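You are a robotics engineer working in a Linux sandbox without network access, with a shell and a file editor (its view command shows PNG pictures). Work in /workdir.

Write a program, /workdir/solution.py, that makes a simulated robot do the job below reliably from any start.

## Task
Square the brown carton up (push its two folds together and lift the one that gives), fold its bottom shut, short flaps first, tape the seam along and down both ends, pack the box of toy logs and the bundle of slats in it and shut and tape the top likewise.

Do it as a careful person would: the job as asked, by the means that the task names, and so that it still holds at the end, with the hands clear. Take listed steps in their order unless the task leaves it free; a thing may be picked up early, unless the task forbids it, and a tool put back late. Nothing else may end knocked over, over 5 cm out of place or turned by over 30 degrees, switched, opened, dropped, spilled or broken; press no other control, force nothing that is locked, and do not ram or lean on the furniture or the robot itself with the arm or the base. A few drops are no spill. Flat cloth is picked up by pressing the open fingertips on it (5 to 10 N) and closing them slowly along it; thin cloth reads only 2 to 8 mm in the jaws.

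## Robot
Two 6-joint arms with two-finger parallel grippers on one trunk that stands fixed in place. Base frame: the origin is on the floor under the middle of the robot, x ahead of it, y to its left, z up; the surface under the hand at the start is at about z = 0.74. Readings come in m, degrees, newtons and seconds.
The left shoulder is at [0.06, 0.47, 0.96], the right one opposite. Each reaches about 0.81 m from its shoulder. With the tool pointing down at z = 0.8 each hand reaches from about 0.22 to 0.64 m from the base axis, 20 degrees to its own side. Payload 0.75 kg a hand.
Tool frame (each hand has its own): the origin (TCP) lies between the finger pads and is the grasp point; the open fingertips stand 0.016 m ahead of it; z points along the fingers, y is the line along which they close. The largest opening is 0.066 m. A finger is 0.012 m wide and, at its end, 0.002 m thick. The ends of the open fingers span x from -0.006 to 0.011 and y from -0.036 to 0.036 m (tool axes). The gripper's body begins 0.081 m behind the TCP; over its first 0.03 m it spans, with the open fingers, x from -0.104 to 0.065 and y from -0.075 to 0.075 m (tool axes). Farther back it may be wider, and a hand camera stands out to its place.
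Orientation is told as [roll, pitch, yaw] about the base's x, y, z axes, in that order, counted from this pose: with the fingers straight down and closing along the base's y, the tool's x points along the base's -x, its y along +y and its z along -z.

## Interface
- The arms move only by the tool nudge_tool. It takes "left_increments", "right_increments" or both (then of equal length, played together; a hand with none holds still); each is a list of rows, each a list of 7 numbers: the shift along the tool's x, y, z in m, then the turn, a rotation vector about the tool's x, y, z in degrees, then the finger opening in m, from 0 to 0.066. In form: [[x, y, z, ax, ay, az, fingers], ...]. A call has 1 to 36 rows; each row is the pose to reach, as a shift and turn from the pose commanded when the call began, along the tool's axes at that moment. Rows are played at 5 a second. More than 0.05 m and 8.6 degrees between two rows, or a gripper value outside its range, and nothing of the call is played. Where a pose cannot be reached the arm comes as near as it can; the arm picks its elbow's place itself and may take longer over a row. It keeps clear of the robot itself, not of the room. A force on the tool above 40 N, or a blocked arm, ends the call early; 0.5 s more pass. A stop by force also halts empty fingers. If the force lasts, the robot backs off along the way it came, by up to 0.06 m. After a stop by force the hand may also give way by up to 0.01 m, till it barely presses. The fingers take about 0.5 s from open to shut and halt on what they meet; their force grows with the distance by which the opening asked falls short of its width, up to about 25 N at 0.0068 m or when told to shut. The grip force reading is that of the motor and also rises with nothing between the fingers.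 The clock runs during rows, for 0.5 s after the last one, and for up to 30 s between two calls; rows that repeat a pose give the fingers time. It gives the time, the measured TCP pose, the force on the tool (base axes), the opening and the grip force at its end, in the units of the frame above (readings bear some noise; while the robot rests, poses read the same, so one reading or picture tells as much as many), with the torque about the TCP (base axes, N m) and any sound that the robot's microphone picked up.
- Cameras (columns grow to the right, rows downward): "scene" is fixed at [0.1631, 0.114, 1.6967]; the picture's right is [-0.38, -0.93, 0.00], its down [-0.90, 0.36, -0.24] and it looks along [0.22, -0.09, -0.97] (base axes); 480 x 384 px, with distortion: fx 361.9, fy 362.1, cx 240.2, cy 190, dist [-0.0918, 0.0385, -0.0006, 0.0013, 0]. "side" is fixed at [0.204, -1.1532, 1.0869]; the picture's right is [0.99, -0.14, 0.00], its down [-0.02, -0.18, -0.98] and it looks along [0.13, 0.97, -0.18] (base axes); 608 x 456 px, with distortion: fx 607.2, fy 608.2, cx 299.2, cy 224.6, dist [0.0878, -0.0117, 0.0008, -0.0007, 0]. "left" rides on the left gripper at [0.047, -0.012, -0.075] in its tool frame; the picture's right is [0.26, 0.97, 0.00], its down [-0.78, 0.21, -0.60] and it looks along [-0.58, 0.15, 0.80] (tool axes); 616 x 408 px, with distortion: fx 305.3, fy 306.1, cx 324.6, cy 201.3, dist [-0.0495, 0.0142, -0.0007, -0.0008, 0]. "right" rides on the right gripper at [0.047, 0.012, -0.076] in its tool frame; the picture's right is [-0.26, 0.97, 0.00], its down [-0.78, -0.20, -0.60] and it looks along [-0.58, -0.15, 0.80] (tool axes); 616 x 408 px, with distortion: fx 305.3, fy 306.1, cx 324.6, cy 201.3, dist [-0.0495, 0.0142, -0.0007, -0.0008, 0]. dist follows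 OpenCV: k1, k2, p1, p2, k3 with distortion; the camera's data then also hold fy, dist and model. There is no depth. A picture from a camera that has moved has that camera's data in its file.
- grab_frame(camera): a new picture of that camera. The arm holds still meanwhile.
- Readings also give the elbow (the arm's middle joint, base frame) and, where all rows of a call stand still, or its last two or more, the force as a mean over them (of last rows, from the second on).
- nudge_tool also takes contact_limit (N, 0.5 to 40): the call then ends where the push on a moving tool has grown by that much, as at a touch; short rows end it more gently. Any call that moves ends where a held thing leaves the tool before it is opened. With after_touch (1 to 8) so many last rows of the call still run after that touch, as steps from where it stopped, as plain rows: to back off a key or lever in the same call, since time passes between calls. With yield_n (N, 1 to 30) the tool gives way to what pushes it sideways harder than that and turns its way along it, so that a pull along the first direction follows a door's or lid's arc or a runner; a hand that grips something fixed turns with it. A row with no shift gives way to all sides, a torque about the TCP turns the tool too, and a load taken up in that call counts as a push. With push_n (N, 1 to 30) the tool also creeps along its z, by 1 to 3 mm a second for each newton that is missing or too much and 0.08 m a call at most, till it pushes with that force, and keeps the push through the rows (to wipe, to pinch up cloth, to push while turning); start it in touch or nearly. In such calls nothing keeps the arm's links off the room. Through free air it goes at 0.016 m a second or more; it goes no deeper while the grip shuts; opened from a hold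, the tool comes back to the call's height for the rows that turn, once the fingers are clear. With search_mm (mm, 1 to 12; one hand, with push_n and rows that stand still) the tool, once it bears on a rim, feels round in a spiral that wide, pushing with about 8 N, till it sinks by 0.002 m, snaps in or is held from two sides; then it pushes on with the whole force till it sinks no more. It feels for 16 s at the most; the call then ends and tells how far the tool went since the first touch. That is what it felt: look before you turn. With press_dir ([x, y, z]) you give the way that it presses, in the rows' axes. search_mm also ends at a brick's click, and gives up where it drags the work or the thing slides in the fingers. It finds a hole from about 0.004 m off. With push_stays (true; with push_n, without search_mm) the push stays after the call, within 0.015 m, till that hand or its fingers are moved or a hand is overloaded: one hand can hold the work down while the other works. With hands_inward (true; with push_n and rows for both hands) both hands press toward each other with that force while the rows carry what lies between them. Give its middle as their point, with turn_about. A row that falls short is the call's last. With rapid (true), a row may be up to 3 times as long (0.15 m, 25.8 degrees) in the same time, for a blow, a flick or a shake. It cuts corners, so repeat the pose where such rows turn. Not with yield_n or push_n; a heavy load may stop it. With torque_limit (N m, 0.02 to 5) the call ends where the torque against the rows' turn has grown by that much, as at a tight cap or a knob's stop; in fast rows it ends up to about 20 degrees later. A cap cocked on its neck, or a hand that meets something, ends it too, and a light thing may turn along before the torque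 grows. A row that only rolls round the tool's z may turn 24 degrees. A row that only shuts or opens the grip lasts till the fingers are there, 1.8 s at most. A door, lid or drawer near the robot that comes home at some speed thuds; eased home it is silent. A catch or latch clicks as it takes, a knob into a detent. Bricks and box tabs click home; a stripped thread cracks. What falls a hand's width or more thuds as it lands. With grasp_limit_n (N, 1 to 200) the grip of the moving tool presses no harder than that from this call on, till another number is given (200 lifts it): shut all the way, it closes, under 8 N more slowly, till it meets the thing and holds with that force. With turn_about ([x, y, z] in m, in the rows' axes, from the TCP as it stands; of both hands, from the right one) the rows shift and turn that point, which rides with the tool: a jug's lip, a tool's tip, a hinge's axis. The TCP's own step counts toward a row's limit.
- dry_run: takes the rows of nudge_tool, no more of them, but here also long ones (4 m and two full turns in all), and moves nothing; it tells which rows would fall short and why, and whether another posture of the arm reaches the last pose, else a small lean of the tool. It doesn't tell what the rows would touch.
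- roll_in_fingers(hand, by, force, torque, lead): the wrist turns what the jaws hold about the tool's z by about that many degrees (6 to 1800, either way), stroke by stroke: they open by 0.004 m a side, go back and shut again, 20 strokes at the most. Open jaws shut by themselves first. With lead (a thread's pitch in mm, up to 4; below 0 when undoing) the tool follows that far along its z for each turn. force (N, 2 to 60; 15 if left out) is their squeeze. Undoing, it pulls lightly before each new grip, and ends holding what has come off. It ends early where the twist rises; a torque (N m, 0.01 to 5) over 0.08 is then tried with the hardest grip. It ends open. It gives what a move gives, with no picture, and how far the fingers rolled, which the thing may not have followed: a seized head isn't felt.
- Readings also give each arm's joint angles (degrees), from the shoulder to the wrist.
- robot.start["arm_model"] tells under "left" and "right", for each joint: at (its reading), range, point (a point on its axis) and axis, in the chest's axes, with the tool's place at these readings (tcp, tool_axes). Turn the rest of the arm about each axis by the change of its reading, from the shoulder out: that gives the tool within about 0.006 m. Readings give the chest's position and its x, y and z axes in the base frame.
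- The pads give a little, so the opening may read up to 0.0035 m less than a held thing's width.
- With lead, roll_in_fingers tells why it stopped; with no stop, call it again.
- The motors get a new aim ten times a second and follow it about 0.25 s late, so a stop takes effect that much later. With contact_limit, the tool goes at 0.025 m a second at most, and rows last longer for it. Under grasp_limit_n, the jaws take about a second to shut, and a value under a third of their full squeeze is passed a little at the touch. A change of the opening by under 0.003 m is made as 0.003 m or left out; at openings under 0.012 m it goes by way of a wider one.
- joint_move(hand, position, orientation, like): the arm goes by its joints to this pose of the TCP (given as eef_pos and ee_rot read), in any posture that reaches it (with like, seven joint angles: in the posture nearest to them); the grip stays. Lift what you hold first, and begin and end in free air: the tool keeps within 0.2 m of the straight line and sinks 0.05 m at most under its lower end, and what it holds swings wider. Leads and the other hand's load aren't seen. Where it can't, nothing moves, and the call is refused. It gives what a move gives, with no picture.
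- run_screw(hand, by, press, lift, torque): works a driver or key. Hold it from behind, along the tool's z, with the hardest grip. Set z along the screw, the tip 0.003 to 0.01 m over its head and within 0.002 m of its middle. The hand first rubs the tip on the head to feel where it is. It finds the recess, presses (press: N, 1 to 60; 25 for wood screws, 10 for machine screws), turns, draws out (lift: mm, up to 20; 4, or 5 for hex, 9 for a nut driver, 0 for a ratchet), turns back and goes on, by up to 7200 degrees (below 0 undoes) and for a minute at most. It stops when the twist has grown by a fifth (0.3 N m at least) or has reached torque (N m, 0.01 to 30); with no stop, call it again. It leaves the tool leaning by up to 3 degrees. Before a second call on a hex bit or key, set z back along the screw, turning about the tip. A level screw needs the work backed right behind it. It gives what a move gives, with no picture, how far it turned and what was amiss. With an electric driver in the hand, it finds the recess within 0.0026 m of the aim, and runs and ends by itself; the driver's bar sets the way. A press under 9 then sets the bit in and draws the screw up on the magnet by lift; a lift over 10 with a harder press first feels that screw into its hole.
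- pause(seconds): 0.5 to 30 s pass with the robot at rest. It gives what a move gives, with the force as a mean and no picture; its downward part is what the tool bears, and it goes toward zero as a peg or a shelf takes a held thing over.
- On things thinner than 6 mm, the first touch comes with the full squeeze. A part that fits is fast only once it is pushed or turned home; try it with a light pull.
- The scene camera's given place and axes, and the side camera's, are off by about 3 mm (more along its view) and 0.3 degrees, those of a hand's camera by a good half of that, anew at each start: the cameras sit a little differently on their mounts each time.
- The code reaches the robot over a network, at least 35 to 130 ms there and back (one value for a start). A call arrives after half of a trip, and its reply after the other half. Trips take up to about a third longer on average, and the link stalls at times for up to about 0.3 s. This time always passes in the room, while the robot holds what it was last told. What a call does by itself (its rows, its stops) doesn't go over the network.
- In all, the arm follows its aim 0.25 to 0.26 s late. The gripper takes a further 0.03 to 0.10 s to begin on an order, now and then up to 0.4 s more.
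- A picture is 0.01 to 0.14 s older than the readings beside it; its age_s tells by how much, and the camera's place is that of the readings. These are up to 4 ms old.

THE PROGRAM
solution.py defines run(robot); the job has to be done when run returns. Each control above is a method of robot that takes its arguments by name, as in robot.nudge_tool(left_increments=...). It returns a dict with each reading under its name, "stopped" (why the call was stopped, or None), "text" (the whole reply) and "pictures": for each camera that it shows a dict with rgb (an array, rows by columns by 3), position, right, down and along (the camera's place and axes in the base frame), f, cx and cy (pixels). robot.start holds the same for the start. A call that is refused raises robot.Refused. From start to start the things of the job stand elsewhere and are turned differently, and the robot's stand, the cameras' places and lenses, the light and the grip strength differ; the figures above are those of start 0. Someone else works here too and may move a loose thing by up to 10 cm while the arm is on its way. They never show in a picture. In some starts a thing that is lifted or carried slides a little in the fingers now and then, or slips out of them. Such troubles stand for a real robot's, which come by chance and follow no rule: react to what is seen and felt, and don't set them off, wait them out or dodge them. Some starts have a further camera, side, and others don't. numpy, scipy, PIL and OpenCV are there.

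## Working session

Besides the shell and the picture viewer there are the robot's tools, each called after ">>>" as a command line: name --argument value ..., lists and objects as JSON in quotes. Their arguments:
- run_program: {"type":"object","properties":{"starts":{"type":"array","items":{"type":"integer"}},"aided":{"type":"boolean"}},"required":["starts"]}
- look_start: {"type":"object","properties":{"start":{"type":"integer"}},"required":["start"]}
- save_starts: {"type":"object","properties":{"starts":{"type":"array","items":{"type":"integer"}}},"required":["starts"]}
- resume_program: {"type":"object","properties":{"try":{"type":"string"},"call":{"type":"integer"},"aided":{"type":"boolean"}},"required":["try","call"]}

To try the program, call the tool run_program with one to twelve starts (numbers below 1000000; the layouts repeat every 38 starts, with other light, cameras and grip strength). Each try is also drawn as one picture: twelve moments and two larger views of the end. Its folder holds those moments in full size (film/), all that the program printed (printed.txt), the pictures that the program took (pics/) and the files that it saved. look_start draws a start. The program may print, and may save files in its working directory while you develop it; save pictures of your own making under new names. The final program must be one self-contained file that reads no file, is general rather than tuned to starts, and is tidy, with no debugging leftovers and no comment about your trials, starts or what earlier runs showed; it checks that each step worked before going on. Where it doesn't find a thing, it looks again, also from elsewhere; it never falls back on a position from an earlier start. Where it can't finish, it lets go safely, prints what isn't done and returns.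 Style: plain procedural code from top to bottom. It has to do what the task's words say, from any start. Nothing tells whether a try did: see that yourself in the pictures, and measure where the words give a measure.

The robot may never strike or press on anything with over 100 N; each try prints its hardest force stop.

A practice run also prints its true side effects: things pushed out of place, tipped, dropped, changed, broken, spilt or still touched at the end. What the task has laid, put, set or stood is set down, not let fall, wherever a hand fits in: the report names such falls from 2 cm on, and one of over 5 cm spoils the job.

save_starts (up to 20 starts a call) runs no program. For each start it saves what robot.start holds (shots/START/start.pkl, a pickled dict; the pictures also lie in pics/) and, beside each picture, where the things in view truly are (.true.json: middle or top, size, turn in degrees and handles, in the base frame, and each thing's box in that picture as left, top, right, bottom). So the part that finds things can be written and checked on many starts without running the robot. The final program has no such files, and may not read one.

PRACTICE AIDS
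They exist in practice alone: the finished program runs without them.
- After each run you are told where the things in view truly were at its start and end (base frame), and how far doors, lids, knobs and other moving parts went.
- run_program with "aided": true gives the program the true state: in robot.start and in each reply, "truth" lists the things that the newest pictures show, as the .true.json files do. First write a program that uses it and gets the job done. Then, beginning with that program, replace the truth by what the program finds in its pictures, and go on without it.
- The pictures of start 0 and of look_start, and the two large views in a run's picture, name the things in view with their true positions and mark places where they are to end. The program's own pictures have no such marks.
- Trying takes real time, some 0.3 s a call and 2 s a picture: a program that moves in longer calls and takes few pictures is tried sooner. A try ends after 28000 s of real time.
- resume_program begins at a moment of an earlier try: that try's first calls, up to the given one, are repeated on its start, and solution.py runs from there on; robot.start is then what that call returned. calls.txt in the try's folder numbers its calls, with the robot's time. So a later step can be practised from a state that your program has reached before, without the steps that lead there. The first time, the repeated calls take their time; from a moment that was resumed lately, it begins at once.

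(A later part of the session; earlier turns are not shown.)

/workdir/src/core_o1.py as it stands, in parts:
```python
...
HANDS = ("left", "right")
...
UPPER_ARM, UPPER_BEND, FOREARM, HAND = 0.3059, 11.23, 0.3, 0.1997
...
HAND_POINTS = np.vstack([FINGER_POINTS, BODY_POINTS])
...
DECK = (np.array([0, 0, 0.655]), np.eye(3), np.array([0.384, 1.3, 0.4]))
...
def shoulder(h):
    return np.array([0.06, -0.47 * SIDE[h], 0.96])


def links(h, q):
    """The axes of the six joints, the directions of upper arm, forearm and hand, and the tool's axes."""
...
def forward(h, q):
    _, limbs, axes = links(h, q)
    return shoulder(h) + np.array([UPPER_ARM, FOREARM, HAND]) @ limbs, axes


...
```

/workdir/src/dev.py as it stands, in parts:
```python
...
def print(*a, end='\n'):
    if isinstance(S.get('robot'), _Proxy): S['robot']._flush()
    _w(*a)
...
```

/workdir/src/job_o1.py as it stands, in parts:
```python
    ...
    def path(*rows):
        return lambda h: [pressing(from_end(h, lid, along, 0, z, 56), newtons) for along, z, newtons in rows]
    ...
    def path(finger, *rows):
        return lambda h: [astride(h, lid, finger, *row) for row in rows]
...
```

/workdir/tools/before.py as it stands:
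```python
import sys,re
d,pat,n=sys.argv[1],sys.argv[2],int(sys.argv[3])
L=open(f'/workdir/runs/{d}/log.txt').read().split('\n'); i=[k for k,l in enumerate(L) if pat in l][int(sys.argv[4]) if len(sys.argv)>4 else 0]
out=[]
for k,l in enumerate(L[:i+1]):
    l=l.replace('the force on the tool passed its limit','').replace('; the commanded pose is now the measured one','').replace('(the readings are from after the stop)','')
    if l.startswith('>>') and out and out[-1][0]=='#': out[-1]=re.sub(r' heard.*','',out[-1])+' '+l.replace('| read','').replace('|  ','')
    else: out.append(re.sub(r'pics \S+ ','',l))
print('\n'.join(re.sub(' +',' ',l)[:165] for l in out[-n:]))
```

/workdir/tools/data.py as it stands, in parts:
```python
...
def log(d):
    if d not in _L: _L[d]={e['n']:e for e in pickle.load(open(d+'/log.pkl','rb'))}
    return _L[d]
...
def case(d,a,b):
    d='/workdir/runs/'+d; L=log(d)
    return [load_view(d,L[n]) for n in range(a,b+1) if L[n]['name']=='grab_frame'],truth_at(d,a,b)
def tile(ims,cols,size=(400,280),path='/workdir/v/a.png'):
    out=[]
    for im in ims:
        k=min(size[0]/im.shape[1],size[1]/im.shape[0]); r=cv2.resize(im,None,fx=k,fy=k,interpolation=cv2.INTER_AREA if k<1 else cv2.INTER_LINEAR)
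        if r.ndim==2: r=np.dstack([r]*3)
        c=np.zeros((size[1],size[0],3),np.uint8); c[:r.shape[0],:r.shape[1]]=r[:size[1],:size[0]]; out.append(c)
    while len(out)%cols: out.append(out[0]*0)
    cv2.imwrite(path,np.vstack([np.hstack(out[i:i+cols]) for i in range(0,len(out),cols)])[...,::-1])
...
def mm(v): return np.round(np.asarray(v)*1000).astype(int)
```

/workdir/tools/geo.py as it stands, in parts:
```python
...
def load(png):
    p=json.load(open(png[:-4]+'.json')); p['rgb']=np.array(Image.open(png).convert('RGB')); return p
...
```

```bash
cd /workdir && cat tools/fl.py; python3 tools/fl.py 102 | cut -c1-220; python3 tools/before.py 102_start24 "Trouble" 14; python3 tools/before.py 102_start25 "Trouble" 14
```

```text
import glob,re,sys
for d in sorted(glob.glob('runs/*')):
    n=int(d.split('/')[1][:3])
    if n<int(sys.argv[1]): continue
    try: L=open(d+'/log.txt').read().split('\n')
    except: continue
    top=None
    for i,l in enumerate(L):
        if l.startswith('== close_side'): top=l.split()[-1]
        if l.startswith('-- fold_long_flaps'):
            o=''
            for k in (2,3,4,5,6,7):
                if i+k<len(L) and L[i+k].startswith('#'):
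                    o+=' |'+' '.join('%s%s z%s'%(m[0],' '.join(m[1].split()).join('[]'),m[2].split()[-1]) for m in re.findall(r'([lr]) \[[^\]]*\] e\[([^\]]*)\] a\S+ F\[([^\]]*)\]',L[i+k]))+('STOP' if 'stopped' in L[i+k] else '')
            print(d[5:].replace('_start','/'),top,o)
102/21 162  |l[1 -1 2] z21 r[-1 3 2] z23 |l[1 -1 -2] z25 r[-5 4 -2] z21 |r[-4 4 -1] z6 |r[-2 3 1] z29 |l[6 1 -1] z5 |l[3 0 1] z16
102/21 92  |l[1 -1 8] z28 r[0 4 8] z30 |l[2 -2 4] z24 r[-3 4 5] z30 |r[-4 5 0] z4 |r[-3 3 1] z30 |l[8 1 1] z8 |l[4 0 2] z18
102/22 162  |l[0 0 1] z23 r[-2 3 0] z20 |l[3 -1 -2] z28 r[-6 6 -5] z18 |r[-4 4 0] z6 |r[-2 3 -2] z25 |l[4 0 -3] z3 |l[2 0 0] z18
102/22 92  |l[3 0 8] z27 r[1 3 6] z27 |l[2 0 3] z26 r[-5 3 2] z27 |r[-4 4 -1] z4 |r[-3 2 -1] z28 |l[6 1 0] z6 |l[3 0 1] z18
102/23 162  |l[0 -1 -1] z19 r[-2 2 -2] z17 |l[6 2 -6] z25 r[-6 4 -6] z17 |r[-4 3 0] z6 |r[-2 1 -3] z24 |l[6 2 -4] z3 |l[2 1 -3] z14
102/24 162  |l[0 -2 3] z24 r[-1 3 4] z22 |l[5 -1 -2] z24 r[-6 6 0] z22 |r[-4 4 -1] z6 |r[-2 3 2] z31 |l[6 1 -1] z5 |l[3 -1 2] z16
102/24 92  |l[2 -2 10] z27 r[0 4 10] z32 |l[0 0 1] z4 r[0 0 0] z7STOP |r[1 -3 -4] z-4 |l[2 1 -3] z-5
102/25 162  |l[1 0 0] z21 r[-2 2 2] z20 |l[8 1 -5] z26 r[-7 4 -3] z21 |r[-4 3 -1] z5 |r[-3 2 0] z28 |l[9 4 -2] z2 |l[4 0 -1] z13
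102/25 92  |l[2 -1 6] z26 r[-1 3 8] z30 |l[0 0 0] z5 r[0 0 0] z6STOP |r[-1 0 -5] z-6 |l[1 1 -6] z-5
102/25 92  |l[1 -1 7] z27 r[0 5 7] z32 |l[0 0 0] z5 r[0 0 0] z7STOP |r[-1 -1 -5] z-5 |l[0 1 -6] z-6
102/26 162  |l[0 -1 0] z22 r[-2 3 0] z19 |l[7 2 -5] z25 r[-6 6 -4] z19 |r[-4 3 -1] z4 |r[-3 2 -1] z28 |l[5 1 -2] z3 |l[2 0 0] z17
102/26 92  |l[3 -1 7] z25 r[0 4 6] z28 |l[2 -2 3] z24 r[-5 3 3] z27 |r[-5 4 0] z3 |r[-2 2 0] z28 |l[7 1 0] z6 |l[3 1 0] z18
102/27 162  |l[0 -2 0] z22 r[-2 2 -2] z19 |l[5 1 -5] z25 r[-7 5 -7] z17 |r[-3 -2 -4] z2 |r[-1 -1 -3] z19 |l[3 0 -4] z2 |l[1 0 -1] z15
102/28 162  |l[0 -1 -1] z23 r[-2 3 0] z20 |l[4 0 -5] z23 r[-6 6 -4] z20 |r[-4 5 0] z6 |r[-2 3 -1] z26 |l[5 1 -3] z3 |l[2 0 -1] z17
102/28 92  |l[2 -2 6] z25 r[-1 3 7] z28 |l[2 -1 2] z25 r[-4 3 3] z27 |r[-4 4 0] z3 |r[-3 3 0] z23 |l[8 2 0] z6 |l[3 1 0] z16
102/29 162  |l[-1 -1 -1] z22 r[-2 0 -2] z17 |l[5 2 -6] z26 r[-7 4 -7] z17 |r[-4 4 -2] z5 |r[-3 2 -3] z22 |l[7 2 -3] z4 |l[3 0 -2] z15
102/29 92  |l[2 -2 5] z27 r[-2 3 5] z24 |l[1 -1 1] z21 r[-6 3 1] z26 |r[-4 4 1] z4 |r[-2 1 -2] z24 |l[7 2 -1] z5 |l[3 1 -1] z16
102/30 162  |l[0 -1 0] z23 r[-2 2 -1] z19 |l[0 -2 -3] z28 r[-6 6 -6] z18 |r[-4 3 0] z6 |r[-3 2 -2] z26 |l[4 1 -3] z3 |l[2 1 -1] z15
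102/30 92  |l[3 -1 7] z28 r[0 3 5] z26 |l[5 0 3] z22 r[-6 3 2] z28 |r[-4 4 1] z5 |r[-3 1 -1] z26 |l[7 1 0] z6 |l[3 2 1] z21
102/31 162  |l[0 -1 1] z23 r[-3 1 -2] z18 |l[3 0 -3] z23 r[-7 3 -7] z18 |r[-4 1 -1] z6 |r[-3 1 -4] z25 |l[4 1 -2] z3 |l[1 0 -1] z16
102/31 92  |l[4 -2 7] z26 r[-1 3 4] z24 |l[2 -1 2] z25 r[-9 2 -1] z26 |r[-5 3 0] z5 |r[-3 2 -3] z24 |l[6 1 -1] z6 |l[3 0 1] z18
102/33 162  |l[1 -1 0] z23 r[-2 2 0] z20 |l[1 -1 -3] z28 r[-5 4 -5] z18 |r[-5 4 0] z7 |r[-3 1 -2] z25 |l[4 1 -4] z3 |l[1 0 -1] z16
102/33 92  |l[3 0 7] z24 r[-1 3 6] z27 |l[3 -1 3] z24 r[-5 2 2] z27 |r[-4 4 -1] z4 |r[-3 2 -1] z27 |l[6 1 -1] z6 |l[2 1 1] z19
#57 t103 | r [422 -272 951] e[0 0 -1] a0.1 F[1 0 -6] w55.9
== square_up
#58 t106 | l [360 271 1183] e[0 1 3] a0.2 F[1 0 -4] w65.8
#59 t108 | r [459 -390 1149] e[-1 0 -1] a0.2 F[-12 -1 -8] w65.9
 FIND carton162 [97/0/40 96/0/42 97/0/32] 1.7s -> None || bb=0 lb=0 rb=-0 | C[ 448 -112 814] y79
 FIND carton0 [93/0/0 92/3/5 93/2/1] 0.4s -> [454 -92] y80 w84 f[] err[ 5 13] 1.1 || bb=0 lb=0 rb=-0 | C[ 448 -112 814] y79
 FIND logs [74/11/0 82/4/0 32/3/0] -> [314 132] y1 err[-2 4] 0.5
 FIND slats [61/12/0 86/0/0 12/0/0] -> [543 138] y1 err[1 8] 1.4
 FIND gun [79/4/0 79/1/0 46/0/0] -> [ 374 -423] y4 err[12 9] 3.6
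-- carry
#63 t115 | l [474 47 991] e[-1 -1 10] a1.1 F[-10 6 0] w65.8
#64 t116 | l [474 47 991] e[-1 -1 10] a1.1 F[-6 4 0] w0.0
#65 t119 | r [436 -247 979] e[1 0 1] a0.7 F[2 0 4] w65.9
Trouble: the carton has been moved
 IS_TAPED False
#283 t556 | l [360 271 1179] e[0 1 -1] a0.2 F[-9 6 -8] w66.0
 FIND gun [83/2/0 42/2/0 0/0/0] -> [ 332 -447] y-7 err[-3 1] 0.1
-- fold_short_flaps
#287 t559 | l [253 -51 954] e[-1 0 -1] a0.1 F[-3 10 -1] w56.9
#288 t562 | r [457 -248 956] e[-2 1 1] a0.1 F[-10 -4 -1] w55.4
#292 t564 | l [254 -53 899] e[0 0 0] a0.2 F[0 -2 4] w56.9 | r [458 -247 901] e[0 0 2] a0.3 F[1 1 2] w55.4
#293 t568 | l [293 -90 845] e[0 -1 -1] a0.4 F[2 -7 11] w56.9 | r [417 -208 848] e[-2 3 2] a0.4 F[-10 -2 12] w55.4
#294 t571 | l [255 -53 899] e[0 -1 0] a0.3 F[2 -10 -3] w56.9 | r [457 -247 899] e[-1 0 0] a0.2 F[-13 -2 0] w55.4
-- fold_long_flaps
#295 t573 | l [337 -44 879] e[0 2 0] a0.2 F[-4 9 2] w64.0 | r [374 -254 878] e[-1 -1 -1] a0.3 F[5 2 0] w66.0
#296 t576 | l [336 -57 859] e[2 -1 6] a2.9 F[-3 13 26] w64.5 | r [378 -241 860] e[-1 3 8] a3.2 F[-10 -4 30] w64.2
#297 t579 | l [327 -72 864] e[0 0 0] a0.1 F[-1 0 5] w61.9 | r [386 -227 865] e[0 0 0] a0.1 F[5 -1 6] w62.1 stopped in row 13 (right hand): at 44 N 
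Trouble: stopped in row 13 (right hand): at 44 N 
```

```bash
cd /workdir && for s in 24 25; do echo "== $s"; awk '/stopped in row/{f=1} f' runs/102_start$s/log.txt | grep -E "FIND carton|Trouble|^--|out of reach|SHUT" | cut -c1-230 | sed 's/  */ /g' | head -34; done; grep -E "Trouble|FIND carton0" runs/102_start24/log.txt | head -12 | cut -c1-200
```

```text
== 24
Trouble: stopped in row 18 (right hand): the force on the tool passed its limit at 45 N (the readings are from after the stop); the commanded pose is now the measured one
-- let_go
 FIND carton92 pics 328-330 [84/1/7 91/4/15 72/1/0] 1.3s -> [ 376 -227] y148 w88 f[33 46 85] err[ 7 12] 1.6 || bt=27 ft=25 lt=88 rt=88 | C[ 368 -239 787] y146 logs[ 380 -234 768 -32 0] slats[ 397 -199 800 -34 27]
 SHUT 2.20 330 True
-- is_taped
-- slide
-- carry
Trouble: the carton has been moved
-- let_go
 FIND carton92 pics 345-347 [85/1/7 90/5/10 71/1/0] 1.5s -> [ 376 -228] y147 w88 f[30 46 88] err[ 7 11] 1.1 || bt=27 ft=25 lt=88 rt=88 | C[ 368 -239 787] y146
 SHUT 2.09 347 True
-- is_taped
-- slide
-- carry
Trouble: the carton has been moved
-- let_go
 FIND carton92 pics 362-364 [83/2/8 89/3/6 70/3/0] 1.7s -> [ 374 -230] y145 w86 f[19 21 54] err[5 9] -1.0 || bt=27 ft=25 lt=88 rt=88 | C[ 368 -239 787] y146
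 SHUT 1.38 364 True
-- is_taped
-- slide
-- carry
#375 t714 | l [257 -140 846] e[-1 0 -1] a0.1 F[1 -1 1] w0.0 | r [493 -313 833] e[0 0 0] a0.1 F[4 0 3] w66.0 left hand out of reach, approached as far as the arm can: row 6 (row 6: the arm would meet the robot's body; short by 0.01
Trouble: the left arm falls short
-- let_go
 FIND carton92 pics 382-384 [84/1/7 89/4/7 70/2/0] 1.7s -> [ 374 -230] y146 w89 f[16 22 54] err[6 9] -0.3 || bt=27 ft=25 lt=88 rt=88 | C[ 368 -239 787] y146
 SHUT 1.49 388 True
-- is_taped
-- slide
-- carry
#403 t751 | l [257 -141 845] e[-1 0 1] a0.1 F[0 1 3] w0.0 | r [495 -312 835] e[0 0 0] a0.1 F[4 0 3] w66.0 left hand out of reach, approached as far as the arm can: row 6 (row 6: the arm would meet the robot's body; short by 0.013 
Trouble: the left arm falls short
-- let_go
 FIND carton92 pics 410-412 [84/2/8 87/5/6 70/2/0] 1.9s -> [ 375 -229] y146 w88 f[15 22 48] err[ 7 10] 0.3 || bt=27 ft=25 lt=88 rt=88 | C[ 368 -239 787] y146
 SHUT 1.65 416 True
== 25
Trouble: stopped in row 13 (right hand): the force on the tool passed its limit at 44 N (the readings are from after the stop); the commanded pose is now the measured one
-- let_go
 FIND carton92 pics 302-304 [78/10/0 86/3/4 73/2/2] 1.4s -> [ 346 -155] y140 w89 f[8 5 1] err[-5 4] -1.3 || bt=17 ft=7 rt=86 | C[ 351 -158 787] y142 logs[ 364 -169 768 -39 0] slats[ 364 -165 804 -39 0]
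 SHUT 0.92 304 True
-- is_taped
-- fold_short_flaps
Trouble: the carton has been moved
-- let_go
 FIND carton92 pics 322-324 [79/9/0 87/2/3 73/2/3] 1.3s -> [ 346 -156] y140 w88 f[10 4 1] err[-5 3] -1.1 || bt=17 ft=7 rt=86 | C[ 351 -158 787] y142
 SHUT 0.89 324 True
-- is_taped
-- fold_short_flaps
Trouble: the carton has been moved
-- let_go
 FIND carton92 pics 342-344 [79/9/0 86/3/4 71/2/3] 1.3s -> [ 345 -156] y141 w88 f[9 3 1] err[-6 3] -0.3 || bt=17 ft=7 rt=86 | C[ 351 -158 787] y142
 SHUT 1.08 344 True
-- is_taped
-- fold_short_flaps
Trouble: the carton has been moved
-- let_go
 FIND carton92 pics 362-364 [78/10/0 87/3/3 73/2/3] 1.4s -> [ 347 -156] y140 w89 f[8 5 1] err[-4 3] -1.2 || bt=17 ft=7 rt=86 | C[ 351 -158 787] y142
 SHUT 0.73 364 False
-- fold_short_flaps
Trouble: the carton has been moved
-- let_go
 FIND carton92 pics 374-376 [79/9/0 87/2/3 71/2/3] 1.8s -> [ 345 -156] y141 w88 f[10 3 1] err[-6 2] -0.5 || bt=17 ft=7 rt=86 | C[ 351 -158 787] y142
 SHUT 0.97 376 True
-- is_taped
-- fold_short_flaps
Trouble: the carton has been moved
-- let_go
 FIND carton92 pics 395-397 [78/9/0 87/3/4 74/1/5] 1.7s -> [ 346 -154] y141 w90 f[9 6 2] err[-5 4] -0.1 || bt=17 ft=7 rt=86 | C[ 351 -158 787] y142
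 SHUT 1.08 397 True
-- is_taped
  FIND carton0 pics 24-26 [92/0/0 93/3/0 96/0/0] 0.4s -> [441 -48] y91 w2 f[] err[ 4 12] 1.3 || rb=-0 | C[ 437 -130  746] y90
  FIND carton0 pics 37-39 [92/0/0 93/2/0 96/0/0] 0.3s -> [458 -50] y81 w2 f[] err[ 5 12] 0.9 || | C[ 440 -131  746] y80
  FIND carton0 pics 60-62 [93/0/0 92/3/5 93/2/1] 0.4s -> [454 -92] y80 w84 f[] err[ 5 13] 1.1 || bb=0 lb=0 rb=-0 | C[ 448 -112  814] y79
Trouble: the carton has been moved
  FIND carton0 pics 74-76 [92/1/0 92/4/5 93/1/1] 0.4s -> [454 -91] y80 w84 f[] err[ 5 14] 1.2 || bb=0 lb=0 rb=-0 | C[ 448 -112  814] y79
Trouble: the carton has been moved
  FIND carton0 pics 88-90 [92/0/0 92/4/5 93/2/1] 0.3s -> [454 -92] y80 w84 f[] err[ 5 13] 1.2 || bb=0 lb=0 rb=-0 | C[ 448 -112  814] y79
Trouble: stopped in row 18 (right hand): the force on the tool passed its limit at 45 N (the readings are from after the stop); the commanded pose is now the measured one
Trouble: the carton has been moved
Trouble: the carton has been moved
Trouble: the left arm falls short
Trouble: the left arm falls short
```

```bash
cd /workdir && cat > tools/body.py <<'E'
from data import *
import data
rows=[]
for d in sorted(glob.glob('/workdir/runs/09[5-9]*')+glob.glob('/workdir/runs/10*')+glob.glob('/workdir/runs/089*')):
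    try: L=pickle.load(open(d+'/log.pkl','rb'))
    except Exception: continue
    best=None; seen=0
    for e in L:
        r=e['reply']
        if 'left_joint angles' not in r: continue
        for h in HANDS:
            q=np.delete(r[h+'_joint angles'],2); _,limbs,ax=links(h,q); el=shoulder(h)+UPPER_ARM*limbs[0]; w=el+FOREARM*limbs[1]; p=w+HAND*limbs[2]
            k=[k for k in r if k.startswith(h+' hand out of reach')]
            if k and 'body' in str(r[k[0]]) :
                seen+=1
                if seen<3: print(os.path.basename(d),e['n'],h,'tcp',mm(p),'wrist',mm(w),'elbow',mm(el),'q',q.round(),re.findall(r'short by[^)]*',str(r[k[0]])))
            elif h+'_increments' in e['kw']:
                rad=np.hypot(*w[:2])
                if best is None or rad<best[0]: best=(rad,h,mm(w),mm(p))
    if best: rows.append(best)
for b in sorted(rows,key=lambda b:b[0])[:14]: print(round(b[0],3),*b[1:])
E
cd tools && python3 body.py
```

```text
089_start4 236 left tcp [247 -35 807] wrist [227 118 934] elbow [ 152  276 1178] q [ 65.  33. 111. -47. -19. -14.] ['short by 0.003 m and 0.0 degrees']
089_start9 179 right tcp [ 334 -388  806] wrist [ 225 -357  971] elbow [ 137 -417 1251] q [ 34.   7. 153. -96.  26. -38.] ['short by 0.011 m and 1.0 degrees']
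089_start9 188 right tcp [ 333 -388  807] wrist [ 224 -356  971] elbow [ 136 -417 1252] q [ 35.   6. 153. -95.  26. -39.] ['short by 0.012 m and 2.0 degrees']
099_start4 271 left tcp [246 -49 806] wrist [227 104 933] elbow [ 151  269 1172] q [ 66.  35. 108. -49. -18. -11.] ['short by 0.005 m and 0.0 degrees']
102_start24 296 left tcp [232 -61 815] wrist [221 100 931] elbow [ 149  267 1170] q [ 66.  35. 108. -48. -22. -14.] ['short by 0.006 m and 0.0 degrees']
102_start24 375 left tcp [ 217 -146  837] wrist [209   7 965] elbow [ 135  237 1143] q [  72.   42.   84. -110.  -12.   54.] ['short by 0.013 m and 1.0 degrees']
102_start25 474 left tcp [211 -72 844] wrist [188  84 966] elbow [ 125  276 1188] q [ 72.  31. 107. -39. -13. -16.] ['short by 0.013 m and 0.0 degrees']
102_start25 503 left tcp [210 -73 844] wrist [186  84 966] elbow [ 124  276 1188] q [ 72.  31. 107. -38. -12. -17.] ['short by 0.012 m and 0.0 degrees']
0.025 right [-25   5 970] [155  48 893]
0.034 right [-19  28 986] [174  56 943]
0.041 right [  17   37 1033] [207  33 971]
0.042 right [ -9  41 972] [176  56 897]
0.043 right [-35  26 964] [146  73 891]
0.045 right [ 15  43 963] [204  35 898]
0.046 right [ -24   39 1004] [161  46 930]
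0.049 right [ -49    6 1102] [ 135   43 1035]
0.05 right [-19  46 969] [163  57 888]
0.052 right [-45  25 970] [134  60 890]
0.052 right [-19  48 964] [160  61 877]
0.053 right [-42  32 973] [136  58 887]
0.056 right [ -9  56 969] [171  64 883]
0.057 right [-29  49 966] [151  73 883]
```

```bash
cd /workdir/tools && python3 - <<'E'
from data import *
L=log('/workdir/runs/102_start24')
for n in (375,296,100,292):
    r=L[n]['reply']
    for h in HANDS:
        if h+'_joint angles' in r: print(n,h,r[h+'_joint angles'],r[h+'_eef_pos'],forward(h,np.delete(r[h+'_joint angles'],2))[0],r[h+'_elbow'],r['chest position'],L[n]['S']['at'][h][0])
print([ (k,v) for k,v in L[375]['reply'].items() if 'reach' in k])
E
```

```text
375 left [72.2, 42.0, 0.0, 84.5, -110.4, -12.0, 53.7] [0.2163, -0.1462, 0.8362] [ 0.217 -0.146  0.837] [0.135, 0.237, 1.1431] [0.0002, -0.0002, 0.96] [ 0.257 -0.14   0.846]
375 right [5.3, 54.4, 0.0, 59.8, 32.1, 104.2, -138.5] [0.4886, -0.3265, 0.8335] [ 0.489 -0.327  0.834] [0.3369, -0.444, 1.0858] [0.0002, -0.0002, 0.96] [ 0.493 -0.313  0.833]
296 left [66.4, 35.3, 0.0, 107.5, -47.6, -22.0, -14.5] [0.2317, -0.0615, 0.8149] [ 0.232 -0.061  0.815] [0.149, 0.2669, 1.1711] [-0.0001, -0.0, 0.9601] [ 0.265 -0.047  0.812]
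296 right [10.9, 50.2, 0.0, 72.3, 38.3, 91.5, -134.3] [0.4618, -0.2668, 0.8154] [ 0.462 -0.267  0.816] [0.324, -0.4191, 1.1061] [-0.0001, -0.0, 0.9601] [ 0.466 -0.254  0.815]
100 left [61.1, 28.3, 0.0, 113.2, -49.2, -30.3, -15.7] [0.2547, -0.0401, 0.8677] [ 0.254 -0.04   0.867] [0.1541, 0.2997, 1.196] [0.0001, 0.0001, 0.96] [ 0.288 -0.025  0.865]
100 right [2.9, 40.3, 0.0, 94.2, 67.7, 78.8, -7.4] [0.4791, -0.2671, 0.8592] [ 0.479 -0.267  0.86 ] [0.2991, -0.458, 1.1501] [0.0001, 0.0001, 0.96] [ 0.483 -0.257  0.859]
[('left hand out of reach, approached as far as the arm can', "row 6 (row 6: the arm would meet the robot's body; short by 0.013 m and 1.0 degrees)")]
```

```bash
cd /workdir && cat > tools/body.py <<'E'
from data import *
import data
rows=[]
def clr(p,ax):
    P=p+HAND_POINTS@ax.T; d=(np.abs(P-DECK[0])-DECK[2]/2).max(1); return d.min(),mm(HAND_POINTS[d.argmin()]),mm(P[d.argmin()])
for d in sorted(glob.glob('/workdir/runs/09[5-9]*')+glob.glob('/workdir/runs/10*')+glob.glob('/workdir/runs/089*')):
    try: L=pickle.load(open(d+'/log.pkl','rb'))
    except Exception: continue
    best={}; seen=0
    for e in L:
        r=e['reply']
        if 'left_joint angles' not in r: continue
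        for h in HANDS:
            if h+'_increments' not in e['kw']: continue
            q=np.delete(r[h+'_joint angles'],2); c=clr(*forward(h,q))
            k=[k for k in r if k.startswith(h+' hand out of reach')]
            if k and 'body' in str(r[k[0]]) :
                seen+=1
                if seen<3: print(os.path.basename(d),e['n'],h,round(c[0]*1000),*c[1:],re.findall(r'short by[^)]*',str(r[k[0]])),'cmd',mm(clr(*e['S']['sent'][h])[0]))
            elif h not in best or c[0]<best[h][0]: best[h]=(*c,h,os.path.basename(d),e['n'])
    rows+=best.values()
for h in HANDS:
  for b in sorted([b for b in rows if b[3]==h],key=lambda b:b[0])[:8]: print(round(b[0]*1000),*b[1:])
E
cd tools && python3 body.py
```

```text
089_start4 236 left -24 [-30 -75 -81] [164  40 831] ['short by 0.003 m and 0.0 degrees'] cmd -8
089_start9 179 right -10 [-104   25 -115] [ 182 -371  842] ['short by 0.011 m and 1.0 degrees'] cmd -6
089_start9 188 right -11 [-104   25 -115] [ 181 -370  843] ['short by 0.012 m and 2.0 degrees'] cmd -7
099_start4 271 left -24 [-30 -75 -81] [163  26 831] ['short by 0.005 m and 0.0 degrees'] cmd -7
102_start24 296 left -22 [-30 -75 -81] [154  21 833] ['short by 0.006 m and 0.0 degrees'] cmd -13
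102_start24 375 left -18 [-17 -42 -21] [ 174 -120  835] ['short by 0.013 m and 1.0 degrees'] cmd -10
102_start25 474 left -22 [ 30 -75 -81] [168  33 833] ['short by 0.013 m and 0.0 degrees'] cmd -12
102_start25 503 left -22 [ 30 -75 -81] [166  32 833] ['short by 0.012 m and 0.0 degrees'] cmd -13
-24 [-30 -75 -81] [166  27 831] left 102_start25 266
-22 [-30 -75 -81] [170  30 830] left 099_start17 304
-21 [-30 -75 -81] [166   3 834] left 102_start24 295
-21 [-30 -75 -81] [171  29 834] left 099_start14 356
-20 [-30 -75 -81] [170  40 835] left 097_start11 312
-20 [-30 -75 -81] [172  28 833] left 099_start7 376
-20 [-30 -75 -81] [172  31 829] left 099_start0 254
-19 [-30 -75 -81] [170  41 836] left 097_start3 241
-19 [ 8 35 16] [158  59 836] right 097_start18 390
-18 [ 8 35 16] [161  52 837] right 102_start30 361
-16 [ 8 35 16] [169  61 839] right 097_start15 333
-16 [ 8 35 16] [138  63 839] right 097_start2 391
-14 [-3 35 16] [149  81 841] right 097_start12 568
-13 [ 8 35 16] [135  55 842] right 099_start14 443
-12 [-104   25 -115] [ 180 -371  841] right 089_start9 207
-12 [-30  75 -81] [ 45  90 843] right 099_start7 454
```

```bash
cd /workdir && python3 tools/before.py 102_start27 "Trouble" 12; python3 tools/before.py 102_start22 "Trouble" 8; cd tools; python3 - <<'E'
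from data import *
for d in sorted(glob.glob('/workdir/runs/09[79]*')+glob.glob('/workdir/runs/102*'),key=lambda d:int(d.split('start')[1])):
    L=pickle.load(open(d+'/log.pkl','rb'))
    F=[e['reply']['right_grasp_force'] for e in L if e.get('S') and e['S']['load']['right'] is not None and 'right_grasp_force' in e['reply']]
    ev=[(e['n'],e['reply']['stopped'][-60:]) for e in L if e['reply'].get('stopped') and 'force' not in e['reply']['stopped']]
    print(d.split('/')[-1][4:],round(np.median(F),1) if F else '-',ev or '',end='; ')
E
```

```text
#100 t194 | r [478 -471 1165] e[0 -1 0] a0.3 F[9 0 6] w65.9
#101 t201 | r [478 -472 1165] e[-1 -2 -1] a0.3 F[9 0 6] w65.9
#102 t203 | r [379 -459 939] e[-1 0 1] a0.5 F[0 0 5] w65.9
 FIND gun [71/1/1 83/2/0] -> [ 349 -481] y14 err[-1 0] 0.6
#105 t205 | r [377 -461 938] e[-2 0 0] a0.2 F[2 -1 1] w65.9
#106 t208 | r [385 -472 760] e[1 1 2] a0.4 F[-3 0 6] w65.9
#107 t210 | r [386 -472 759] e[2 1 1] a0.6 F[-6 2 4] w21.8
#108 t215 | r [378 -462 1038] e[-1 -1 0] a0.4 F[2 -1 -10] w21.8
-- tape_seam
#109 t217 | r [478 -470 1164] e[0 0 -2] a0.4 F[-8 0 -11] w21.8
#110 t222 | r [480 -469 1165] e[0 0 0] a0.1 F[-2 1 -1] w0.0 heard: thud stopped in row 17 (right hand): the held thing left the tool
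Trouble: stopped in row 17 (right hand): the held thing left the tool
#106 t214 | r [479 -472 1165] e[1 -2 -1] a0.4 F[8 0 5] w64.1
#107 t216 | r [406 -459 938] e[1 0 0] a0.3 F[1 1 5] w64.1
 FIND gun [86/0/1 73/8/0] -> [ 371 -471] y6 err[-9 0] -0.2
#110 t217 | r [403 -454 936] e[0 0 -2] a0.3 F[7 -2 -2] w64.1
#111 t221 | r [408 -465 759] e[1 0 1] a0.3 F[-3 -1 6] w64.1
#112 t223 | r [410 -465 759] e[3 0 1] a0.6 F[-3 0 5] w22.0
#113 t225 | r [408 -460 858] e[0 0 0] a0.1 F[-1 2 -1] w0.0 stopped in row 8 (right hand): the held thing left the tool
Trouble with the tape gun: stopped in row 8 (right hand): the held thing left the tool
start0 24.9 ; start1 26.0 ; start2 27.0 [(132, 'n the other arm); the commanded pose is now the measured one')]; start3 28.0 ; start4 33.0 ; start5 32.9 ; start6 33.0 [(99, 'ng left the tool; the commanded pose is now the measured one')]; start7 26.0 ; start8 33.0 ; start9 - ; start9 - ; start10 - ; start11 32.9 [(203, 'ng left the tool; the commanded pose is now the measured one')]; start12 25.0 [(217, ' arm was blocked; the commanded pose is now the measured one')]; start13 27.0 [(168, 'ng left the tool; the commanded pose is now the measured one')]; start14 30.0 ; start15 30.0 ; start16 33.0 ; start17 28.0 ; start18 25.1 ; start19 - ; start20 33.0 ; start21 32.0 ; start22 22.9 [(113, 'ng left the tool; the commanded pose is now the measured one')]; start23 32.0 ; start24 30.9 ; start25 33.0 ; start26 33.0 ; start27 32.9 [(110, 'ng left the tool; the commanded pose is now the measured one')]; start28 33.0 ; start29 23.0 ; start30 33.0 ; start31 29.0 ; start32 - ; start32 30.1 ; start33 27.0 ; 
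```

```bash
cd /workdir && for d in 097_start6 097_start11 099_start13; do echo "=== $d"; grep -n -B5 -A12 "held thing left" runs/$d/log.txt | head -22 | sed 's/the commanded pose is now the measured one//;s/(the readings are from after the stop)//;s/  */ /g' | cut -c1-190; done
```

```text
=== 097_start6
90-#93 t182 | r [399 -427 939] e[0 0 1] a0.5 F[8 3 0] w65.9 head pan, tilt: [18.9, 52.7]
91- FIND gun pics 94-95 [81/4/0 75/3/0] -> [ 365 -416] y-0 err[-5 -2] 0.7
92-#96 t184 | r [399 -427 939] e[0 1 1] a0.3 F[7 3 -2] w65.9 head pan, tilt: [18.9, 52.7]
93-#97 t187 | r [401 -417 758] e[0 -1 0] a0.4 F[-4 -1 5] w65.9 head pan, tilt: [18.9, 52.7]
94-#98 t188 | r [402 -417 758] e[1 -1 0] a0.3 F[-5 0 5] w21.8 head pan, tilt: [18.9, 52.7]
95:#99 t191 | r [404 -421 873] e[0 0 -1] a0.2 F[3 1 1] w0.0 head pan, tilt: [18.9, 52.7] stopped in row 9 (right hand): the held thing left the tool; 
96:Trouble with the tape gun: stopped in row 9 (right hand): the held thing left the tool; 
97-#100 t194 | r [396 -429 931] e[-3 0 -7] a1.2 F[0 -2 -6] w65.9 head pan, tilt: [18.9, 52.7]
98-#101 t194 | r [397 -429 933] e[-2 -1 -5] a0.9 F[-2 -2 -4] w65.9 head pan, tilt: [18.9, 52.7]
99-#102 t195 | r [397 -429 933] e[-2 -1 -5] a0.9 F[0 1 -4] w65.9 head pan, tilt: [18.9, 52.7]
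100-#103 t196 | r [397 -429 933] e[-1 -1 -5] a0.9 F[0 1 -4] w65.9 head pan, tilt: [18.9, 52.7]
101- FIND gun pics 104-105 [82/3/1 76/3/0] -> [ 352 -484] y14 err[-5 -2] 0.8 gun[ 444 -444 769 13 0]
102-#106 t197 | r [398 -429 934] e[-1 -1 -4] a0.8 F[0 0 -5] w65.9 head pan, tilt: [18.9, 52.7]
103-#107 t200 | r [479 -471 1165] e[1 -1 0] a0.3 F[-7 1 -6] w65.9 head pan, tilt: [18.9, 52.7]
104-#108 t207 | r [479 -471 1167] e[1 -1 1] a0.3 F[-3 -1 -2] w65.9 head pan, tilt: [18.9, 52.7]
105-#109 t209 | r [381 -464 939] e[0 0 1] a0.5 F[0 1 3] w65.9 head pan, tilt: [18.9, 52.7]
106- FIND gun pics 110-111 [87/1/1 77/3/0] -> [ 352 -484] y14 err[-5 -2] 0.7
107-#112 t211 | r [383 -464 939] e[1 0 1] a0.3 F[-6 1 0] w65.9 head pan, tilt: [18.9, 52.7]
108-#113 t214 | r [388 -475 759] e[0 0 1] a0.3 F[-4 0 5] w65.9 head pan, tilt: [18.9, 52.7]
=== 097_start11
235-#198 t373 | r [554 -327 1169] e[0 -2 -2] a0.1 F[-14 -1 -12] w21.8
236- GRIP pic 200 [ 31 1 -11] [0. 0.3 0.3] true: pry -0.9 piv 0.0 roller err [-1 3 -5] bt=-1 ft=1 lw=90 | C[ 367 -144 856] y137 gun[ 537 -333 1103 133 90]
237-#201 t378 | l [239 -7 1042] e[0 -1 1] a0.3 F[2 -7 -2] w65.9
238--- lay_gun_down
239-#202 t384 | r [391 -461 1038] e[1 2 0] a0.5 F[8 4 -1] w21.8
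240:#203 t387 | r [394 -457 850] e[0 0 0] a0.1 F[0 0 -2] w0.0 heard: thud stopped in row 13 (right hand): the held thing left the tool; 
241:Trouble: stopped in row 13 (right hand): the held thing left the tool; 
242--- let_go
243-#204 t391 | r [384 -454 1061] e[1 1 1] a0.5 F[2 0 -6] w0.0
244-#205 t392 | l [231 0 1056] e[-2 -1 -6] a0.9 F[0 0 -6] w65.9
245-== close_side 162
246-#206 t395 | l [360 269 1179] e[0 -1 -1] a0.6 F[-9 5 -10] w65.9
247-#207 t398 | r [462 -392 1145] e[2 -2 -5] a0.9 F[-13 -1 -10] w65.5
248- FIND carton162 pics 208-210 [93/0/0 94/1/5 96/0/1] 1.4s -> [ 367 -134] y138 w91 f[87 88 92] err[1 6] 0.6 || ft=1 | C[ 366 -140 856] y138 gun[ 448 -510 769 -21 0]
249--- is_taped
250-#211 t402 | l [205 10 1006] e[-1 0 -4] a0.6 F[-1 10 -2] w65.9
251-#212 t404 | l [203 10 928] e[-2 0 -2] a0.6 F[0 -2 3] w65.9
252-#214 t405 | l [202 10 1005] e[-3 0 -5] a0.8 F[-1 1 -6] w65.9
253- CLOSEUP 162 left 213 [0.85 0.8 0.83 0.88 0.88]
=== 099_start13
188-#164 t311 | l [379 -77 961] e[1 1 -1] a0.3 F[-9 12 -2] w0.0
189-#165 t314 | l [381 -81 922] e[3 -3 21] a2.2 F[3 -2 17] w0.0
190-#166 t319 | r [322 -145 1096] e[0 2 3] a1.3 F[-5 -6 -5] w22.0
191->> 97 -2 -10 0 0 -6 | | read [101 -2 3]
192-#167 t327 | r [214 -24 1096] e[-1 1 -2] a0.4 F[0 -10 -8] w21.7
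193:#168 t333 | r [148 34 1021] e[0 0 0] a0.1 F[0 0 0] w0.0 heard: thud stopped in row 25 (right hand): the held thing left the tool; 
194:Trouble: stopped in row 25 (right hand): the held thing left the tool; 
195--- let_go
196-#169 t334 | r [136 32 1058] e[1 -1 -2] a0.2 F[1 0 -5] w0.0
197-#170 t337 | l [382 -70 1052] e[1 2 -8] a0.5 F[-10 14 -5] w0.0
198-== close_side 162
199-#171 t340 | l [360 270 1176] e[0 0 -4] a0.6 F[0 0 -5] w66.1
200-#172 t344 | r [455 -389 1143] e[-5 1 -7] a0.9 F[-11 -2 -8] w66.1
201-#173 t344 | r [457 -390 1154] e[-3 0 4] a0.6 F[-11 -1 -8] w66.1
202- FIND carton162 pics 174-176 [95/1/0 88/1/5 88/0/0] 1.3s -> [ 358 -146] y134 w91 f[54 54 86] err[0 1] -0.4 || bb=52 fb=52 lb=87 rb=87 | C[ 358 -148 856] y135 gun[ 291 95 769 -106 0]
203- SHUT 0.06 176 False
204- FIND gun pics 174-176 [83/1/0 61/1/0 38/0/0] -> [305 188] y255 err[ 5 -2] 0.6
205--- hold_flaps
206-#177 t349 | l [292 -78 1040] e[0 1 -10] a0.6 F[-3 11 -3] w66.1
```

```bash
cd /workdir && sed -n '176,250p' runs/099_start13/log.txt | sed 's/the commanded pose is now the measured one//;s/(the readings are from after the stop)//;s/  */ /g' | cut -c1-170 | head -70; cd tools; python3 - <<'E'
from data import *
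V,T=case('099_start13',174,176)
V2,T=case('102_start27',116,118)
tile([v['rgb'] for v in V+V2],3,(500,380))
E
```

```text
#158 t286 | r [556 -386 955] e[0 0 -1] a0.3 F[-11 3 -3] w22.4
>> -112 -2 -64 0 0 | | read [-112 -1 -4]
#159 t293 | r [511 -339 1083] e[-1 0 0] a0.2 F[11 -2 -2] w21.7
>> -112 24 -30 | | read [-111 0 25]
#160 t298 | r [461 -292 1098] e[0 -3 4] a1.2 F[11 2 1] w21.7
>> -101 -1 -10 0 0 -3 | | read [-107 -3 2]
#161 t301 | r [455 -283 1103] e[0 0 9] a1.7 F[8 2 5] w22.0
>> -94 -1 -10 0 0 -3 | | read [-94 3 9]
#162 t303 | r [437 -266 1100] e[-1 1 7] a1.4 F[9 0 3] w22.0
>> -70 -2 -10 0 0 -5 | | read [-68 0 6]
#163 t306 | r [393 -222 1100] e[0 -1 7] a1.5 F[8 4 3] w22.0
>> -5 -2 -10 0 0 -5 | | read [-5 -1 6]
#164 t311 | l [379 -77 961] e[1 1 -1] a0.3 F[-9 12 -2] w0.0
#165 t314 | l [381 -81 922] e[3 -3 21] a2.2 F[3 -2 17] w0.0
#166 t319 | r [322 -145 1096] e[0 2 3] a1.3 F[-5 -6 -5] w22.0
>> 97 -2 -10 0 0 -6 | | read [101 -2 3]
#167 t327 | r [214 -24 1096] e[-1 1 -2] a0.4 F[0 -10 -8] w21.7
#168 t333 | r [148 34 1021] e[0 0 0] a0.1 F[0 0 0] w0.0 heard: thud stopped in row 25 (right hand): the held thing left the tool; 
Trouble: stopped in row 25 (right hand): the held thing left the tool; 
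-- let_go
#169 t334 | r [136 32 1058] e[1 -1 -2] a0.2 F[1 0 -5] w0.0
#170 t337 | l [382 -70 1052] e[1 2 -8] a0.5 F[-10 14 -5] w0.0
== close_side 162
#171 t340 | l [360 270 1176] e[0 0 -4] a0.6 F[0 0 -5] w66.1
#172 t344 | r [455 -389 1143] e[-5 1 -7] a0.9 F[-11 -2 -8] w66.1
#173 t344 | r [457 -390 1154] e[-3 0 4] a0.6 F[-11 -1 -8] w66.1
 FIND carton162 pics 174-176 [95/1/0 88/1/5 88/0/0] 1.3s -> [ 358 -146] y134 w91 f[54 54 86] err[0 1] -0.4 || bb=52 fb=52 lb=87 rb=87 | C[ 358 -148 856] y135 gun[ 291 95 
 SHUT 0.06 176 False
 FIND gun pics 174-176 [83/1/0 61/1/0 38/0/0] -> [305 188] y255 err[ 5 -2] 0.6
-- hold_flaps
#177 t349 | l [292 -78 1040] e[0 1 -10] a0.6 F[-3 11 -3] w66.1
#178 t350 | r [457 -390 1156] e[-3 0 6] a0.8 F[-8 0 -5] w66.1
#182 t353 | l [313 -100 972] e[0 0 -7] a0.5 F[-3 12 -1] w66.1
#183 t355 | l [315 -102 922] e[1 -1 1] a0.6 F[-1 2 26] w64.8
#184 t356 | r [458 -390 1156] e[-2 0 6] a0.8 F[-5 0 -3] w66.1
 FIND carton162 pics 185-186 [63/0/0 92/0/0] 1.2s -> [ 357 -147] y134 w91 f[89 89 88] err[1 2] -0.8 || bt=-2 ft=3 lw=90 | C[ 356 -149 856] y135
 SHUT 0.97 186 True
-- take_gun
Trouble: the right hand can't reach the tape gun's place
-- let_go
#187 t359 | r [462 -392 1165] e[1 0 0] a0.2 F[-13 0 -10] w66.1
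#188 t364 | l [307 -95 1055] e[-1 0 -5] a0.4 F[-2 10 -5] w66.1
== close_side 162
#189 t366 | l [362 267 1179] e[2 -3 -1] a0.6 F[-8 5 -9] w66.1
#190 t367 | r [462 -391 1149] e[2 -1 -1] a0.2 F[14 2 9] w66.1
 FIND carton162 pics 191-193 [95/1/1 87/0/6 88/0/0] 1.4s -> [ 351 -140] y134 w91 f[55 54 86] err[0 1] -1.0 || bb=52 fb=52 lb=87 rb=87 | C[ 351 -141 856] y135
 SHUT 0.05 193 False
 FIND gun pics 191-193 [84/1/0 60/1/0 37/0/0] -> [305 189] y255 err[ 5 -1] 0.8
-- hold_flaps
#194 t372 | l [285 -72 1042] e[-1 -1 -7] a0.6 F[-3 12 -2] w66.1
#195 t373 | r [461 -391 1148] e[1 -1 -2] a0.2 F[11 2 6] w66.1
#199 t375 | l [306 -93 970] e[0 1 -9] a0.6 F[-3 11 -2] w66.1
#200 t378 | l [308 -96 922] e[0 -1 0] a0.6 F[-1 -1 28] w64.8
#201 t379 | r [460 -391 1149] e[0 -1 -1] a0.2 F[8 1 4] w66.1
 FIND carton162 pics 202-203 [64/0/1 93/0/0] 1.3s -> [ 351 -141] y133 w92 f[90 90 89] err[1 1] -0.7 || bt=-1 ft=3 lw=90 | C[ 350 -142 856] y134
 SHUT 0.96 203 True
-- take_gun
Trouble: the right hand can't reach the tape gun's place
-- let_go
#204 t382 | r [461 -394 1166] e[0 -2 1] a0.1 F[-12 -2 -11] w66.1
#205 t386 | l [300 -87 1051] e[-1 1 -9] a0.7 F[0 2 -5] w66.1
== close_side 162
#206 t389 | l [360 268 1174] e[0 -2 -6] a0.6 F[-8 5 -7] w66.1
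#207 t390 | r [462 -390 1150] e[2 0 0] a0.3 F[14 2 9] w66.1
 FIND carton162 pics 208-210 [94/1/2 88/0/5 88/0/0] 1.4s -> [ 347 -135] y134 w91 f[54 53 87] err[0 1] -0.8 || bb=52 fb=52 lb=87 rb=87 | C[ 347 -136 856] y135
 SHUT 0.05 210 False
-- slide
-- carry
#211 t395 | l [249 -25 1016] e[3 0 13] a1.5 F[0 0 1] w66.1
#212 t396 | l [247 -26 1015] e[1 -1 12] a1.7 F[0 -1 2] w0.0
```

View /workdir/v/a.png

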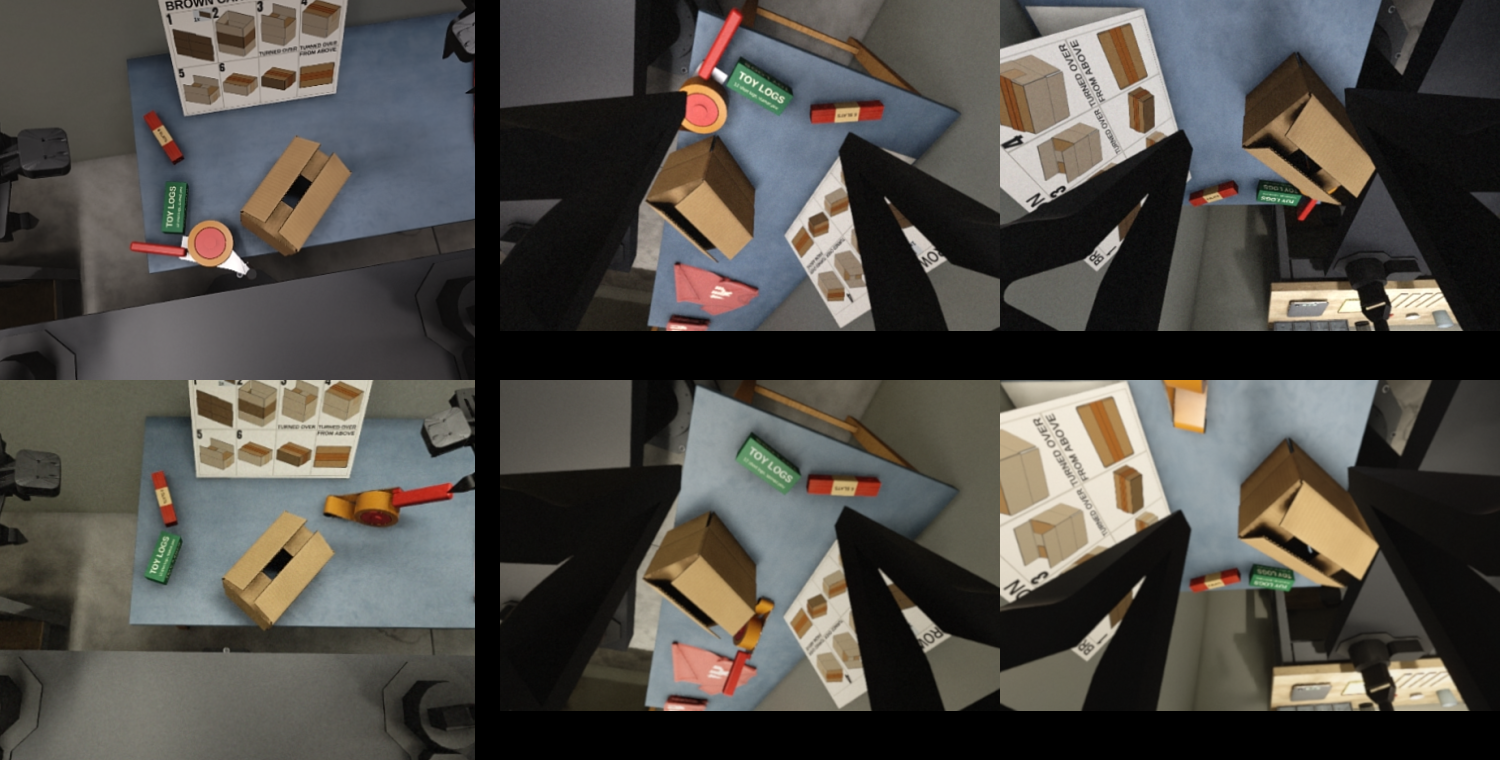

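```bash
cd /workdir && grep -n -B7 -A2 "^#474 " runs/102_start25/log.txt | sed 's/  */ /g' | cut -c1-250; sed -n '150,176p' runs/099_start13/log.txt | cut -c1-120
```

```text
515- CLOSEUP 92 left 466 [0. 0. 0. 0. 0.73]
516- IS_TAPED False
517--- slide
518--- carry
519-#468 t836 | l [220 -70 945] e[1 -2 -7] a0.6 F[3 -11 -4] w66.0
520-#469 t838 | l [219 -69 944] e[0 -1 -9] a0.7 F[3 -7 -3] w0.0
521-#470 t840 | r [449 -251 953] e[2 2 -1] a0.6 F[-14 -4 -1] w65.8
522:#474 t843 | l [221 -67 845] e[0 0 -1] a0.1 F[1 -3 3] w0.0 | r [446 -252 832] e[0 0 0] a0.1 F[2 0 4] w65.8 left hand out of reach, approached as far as the arm can: row 6 (row 6: the arm would meet the robot's body; short by 0.013 m and 0.0 degree
523-Trouble: the left arm falls short
524--- let_go
#145 t272 | r [578 -409 918] e[0 0 -3] a0.3 F[-12  4 -2] w21.7
>> -145 -38 -64 0 0 |  | read [-145   -1  -42]
#146 t274 | r [567 -397 921] e[0 1 -1] a0.5 F[13 -4 -8] w21.7
>> -128 -37 -64 0 0 |  | read [-128    0  -39]
#147 t275 | r [562 -392 922] e[0 0 0] a0.6 F[13 -5 -10] w21.7
>> -121 -37 -64 0 0 |  | read [-122    0  -39]
#148 t276 | r [560 -390 922] e[-1 1 0] a0.6 F[12 -3 -9] w22.0
>> -118 -37 -64 0 0 |  | read [-118    0  -38]
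#149 t276 | r [558 -389 923] e[0 0 1] a0.6 F[13 -4 -8] w22.0
>> -116 -37 -64 0 0 |  | read [-117    0  -38]
#150 t277 | r [558 -388 922] e[1 -1 1] a0.8 F[14 -4 -9] w22.0
>> -114 -37 -64 0 0 |  | read [-115    1  -38]
#151 t278 | r [556 -387 923] e[1 -2 2] a0.9 F[14 -4 -9] w22.4
>> -111 -37 -64 0 0 |  | read [-114    1  -38]
#152 t279 | r [558 -388 921] e[-1 0 -1] a0.2 F[-11  2 -2] w22.0
>> -116 -37 -64 0 0 |  | read [-115    0  -38]
#153 t280 | r [558 -391 938] e[0 -2 0] a0.3 F[0  2 -11] w22.0
>> -116 -21 -64 0 0 |  | read [-117   -1  -21]
#154 t282 | r [554 -386 939] e[1 -2 1] a1.1 F[14 -4 -8] w22.7
>> -109 -21 -64 0 0 |  | read [-112    0  -23]
#155 t282 | r [558 -387 937] e[1 0 -1] a0.6 F[-11  3 -2] w22.4
>> -114 -21 -64 0 0 |  | read [-114    1  -22]
#156 t284 | r [558 -388 956] e[1 -1 0] a0.1 F[0  0 -10] w22.0
>> -114 -2 -64 0 0 |  | read [-115    0   -3]
#157 t285 | r [554 -384 956] e[2 -2 0] a0.8 F[15 -4 -8] w22.7
>> -107 -2 -64 0 0 |  | read [-110    0   -5]
#158 t286 | r [556 -386 955] e[0 0 -1] a0.3 F[-11  3 -3] w22.4
```

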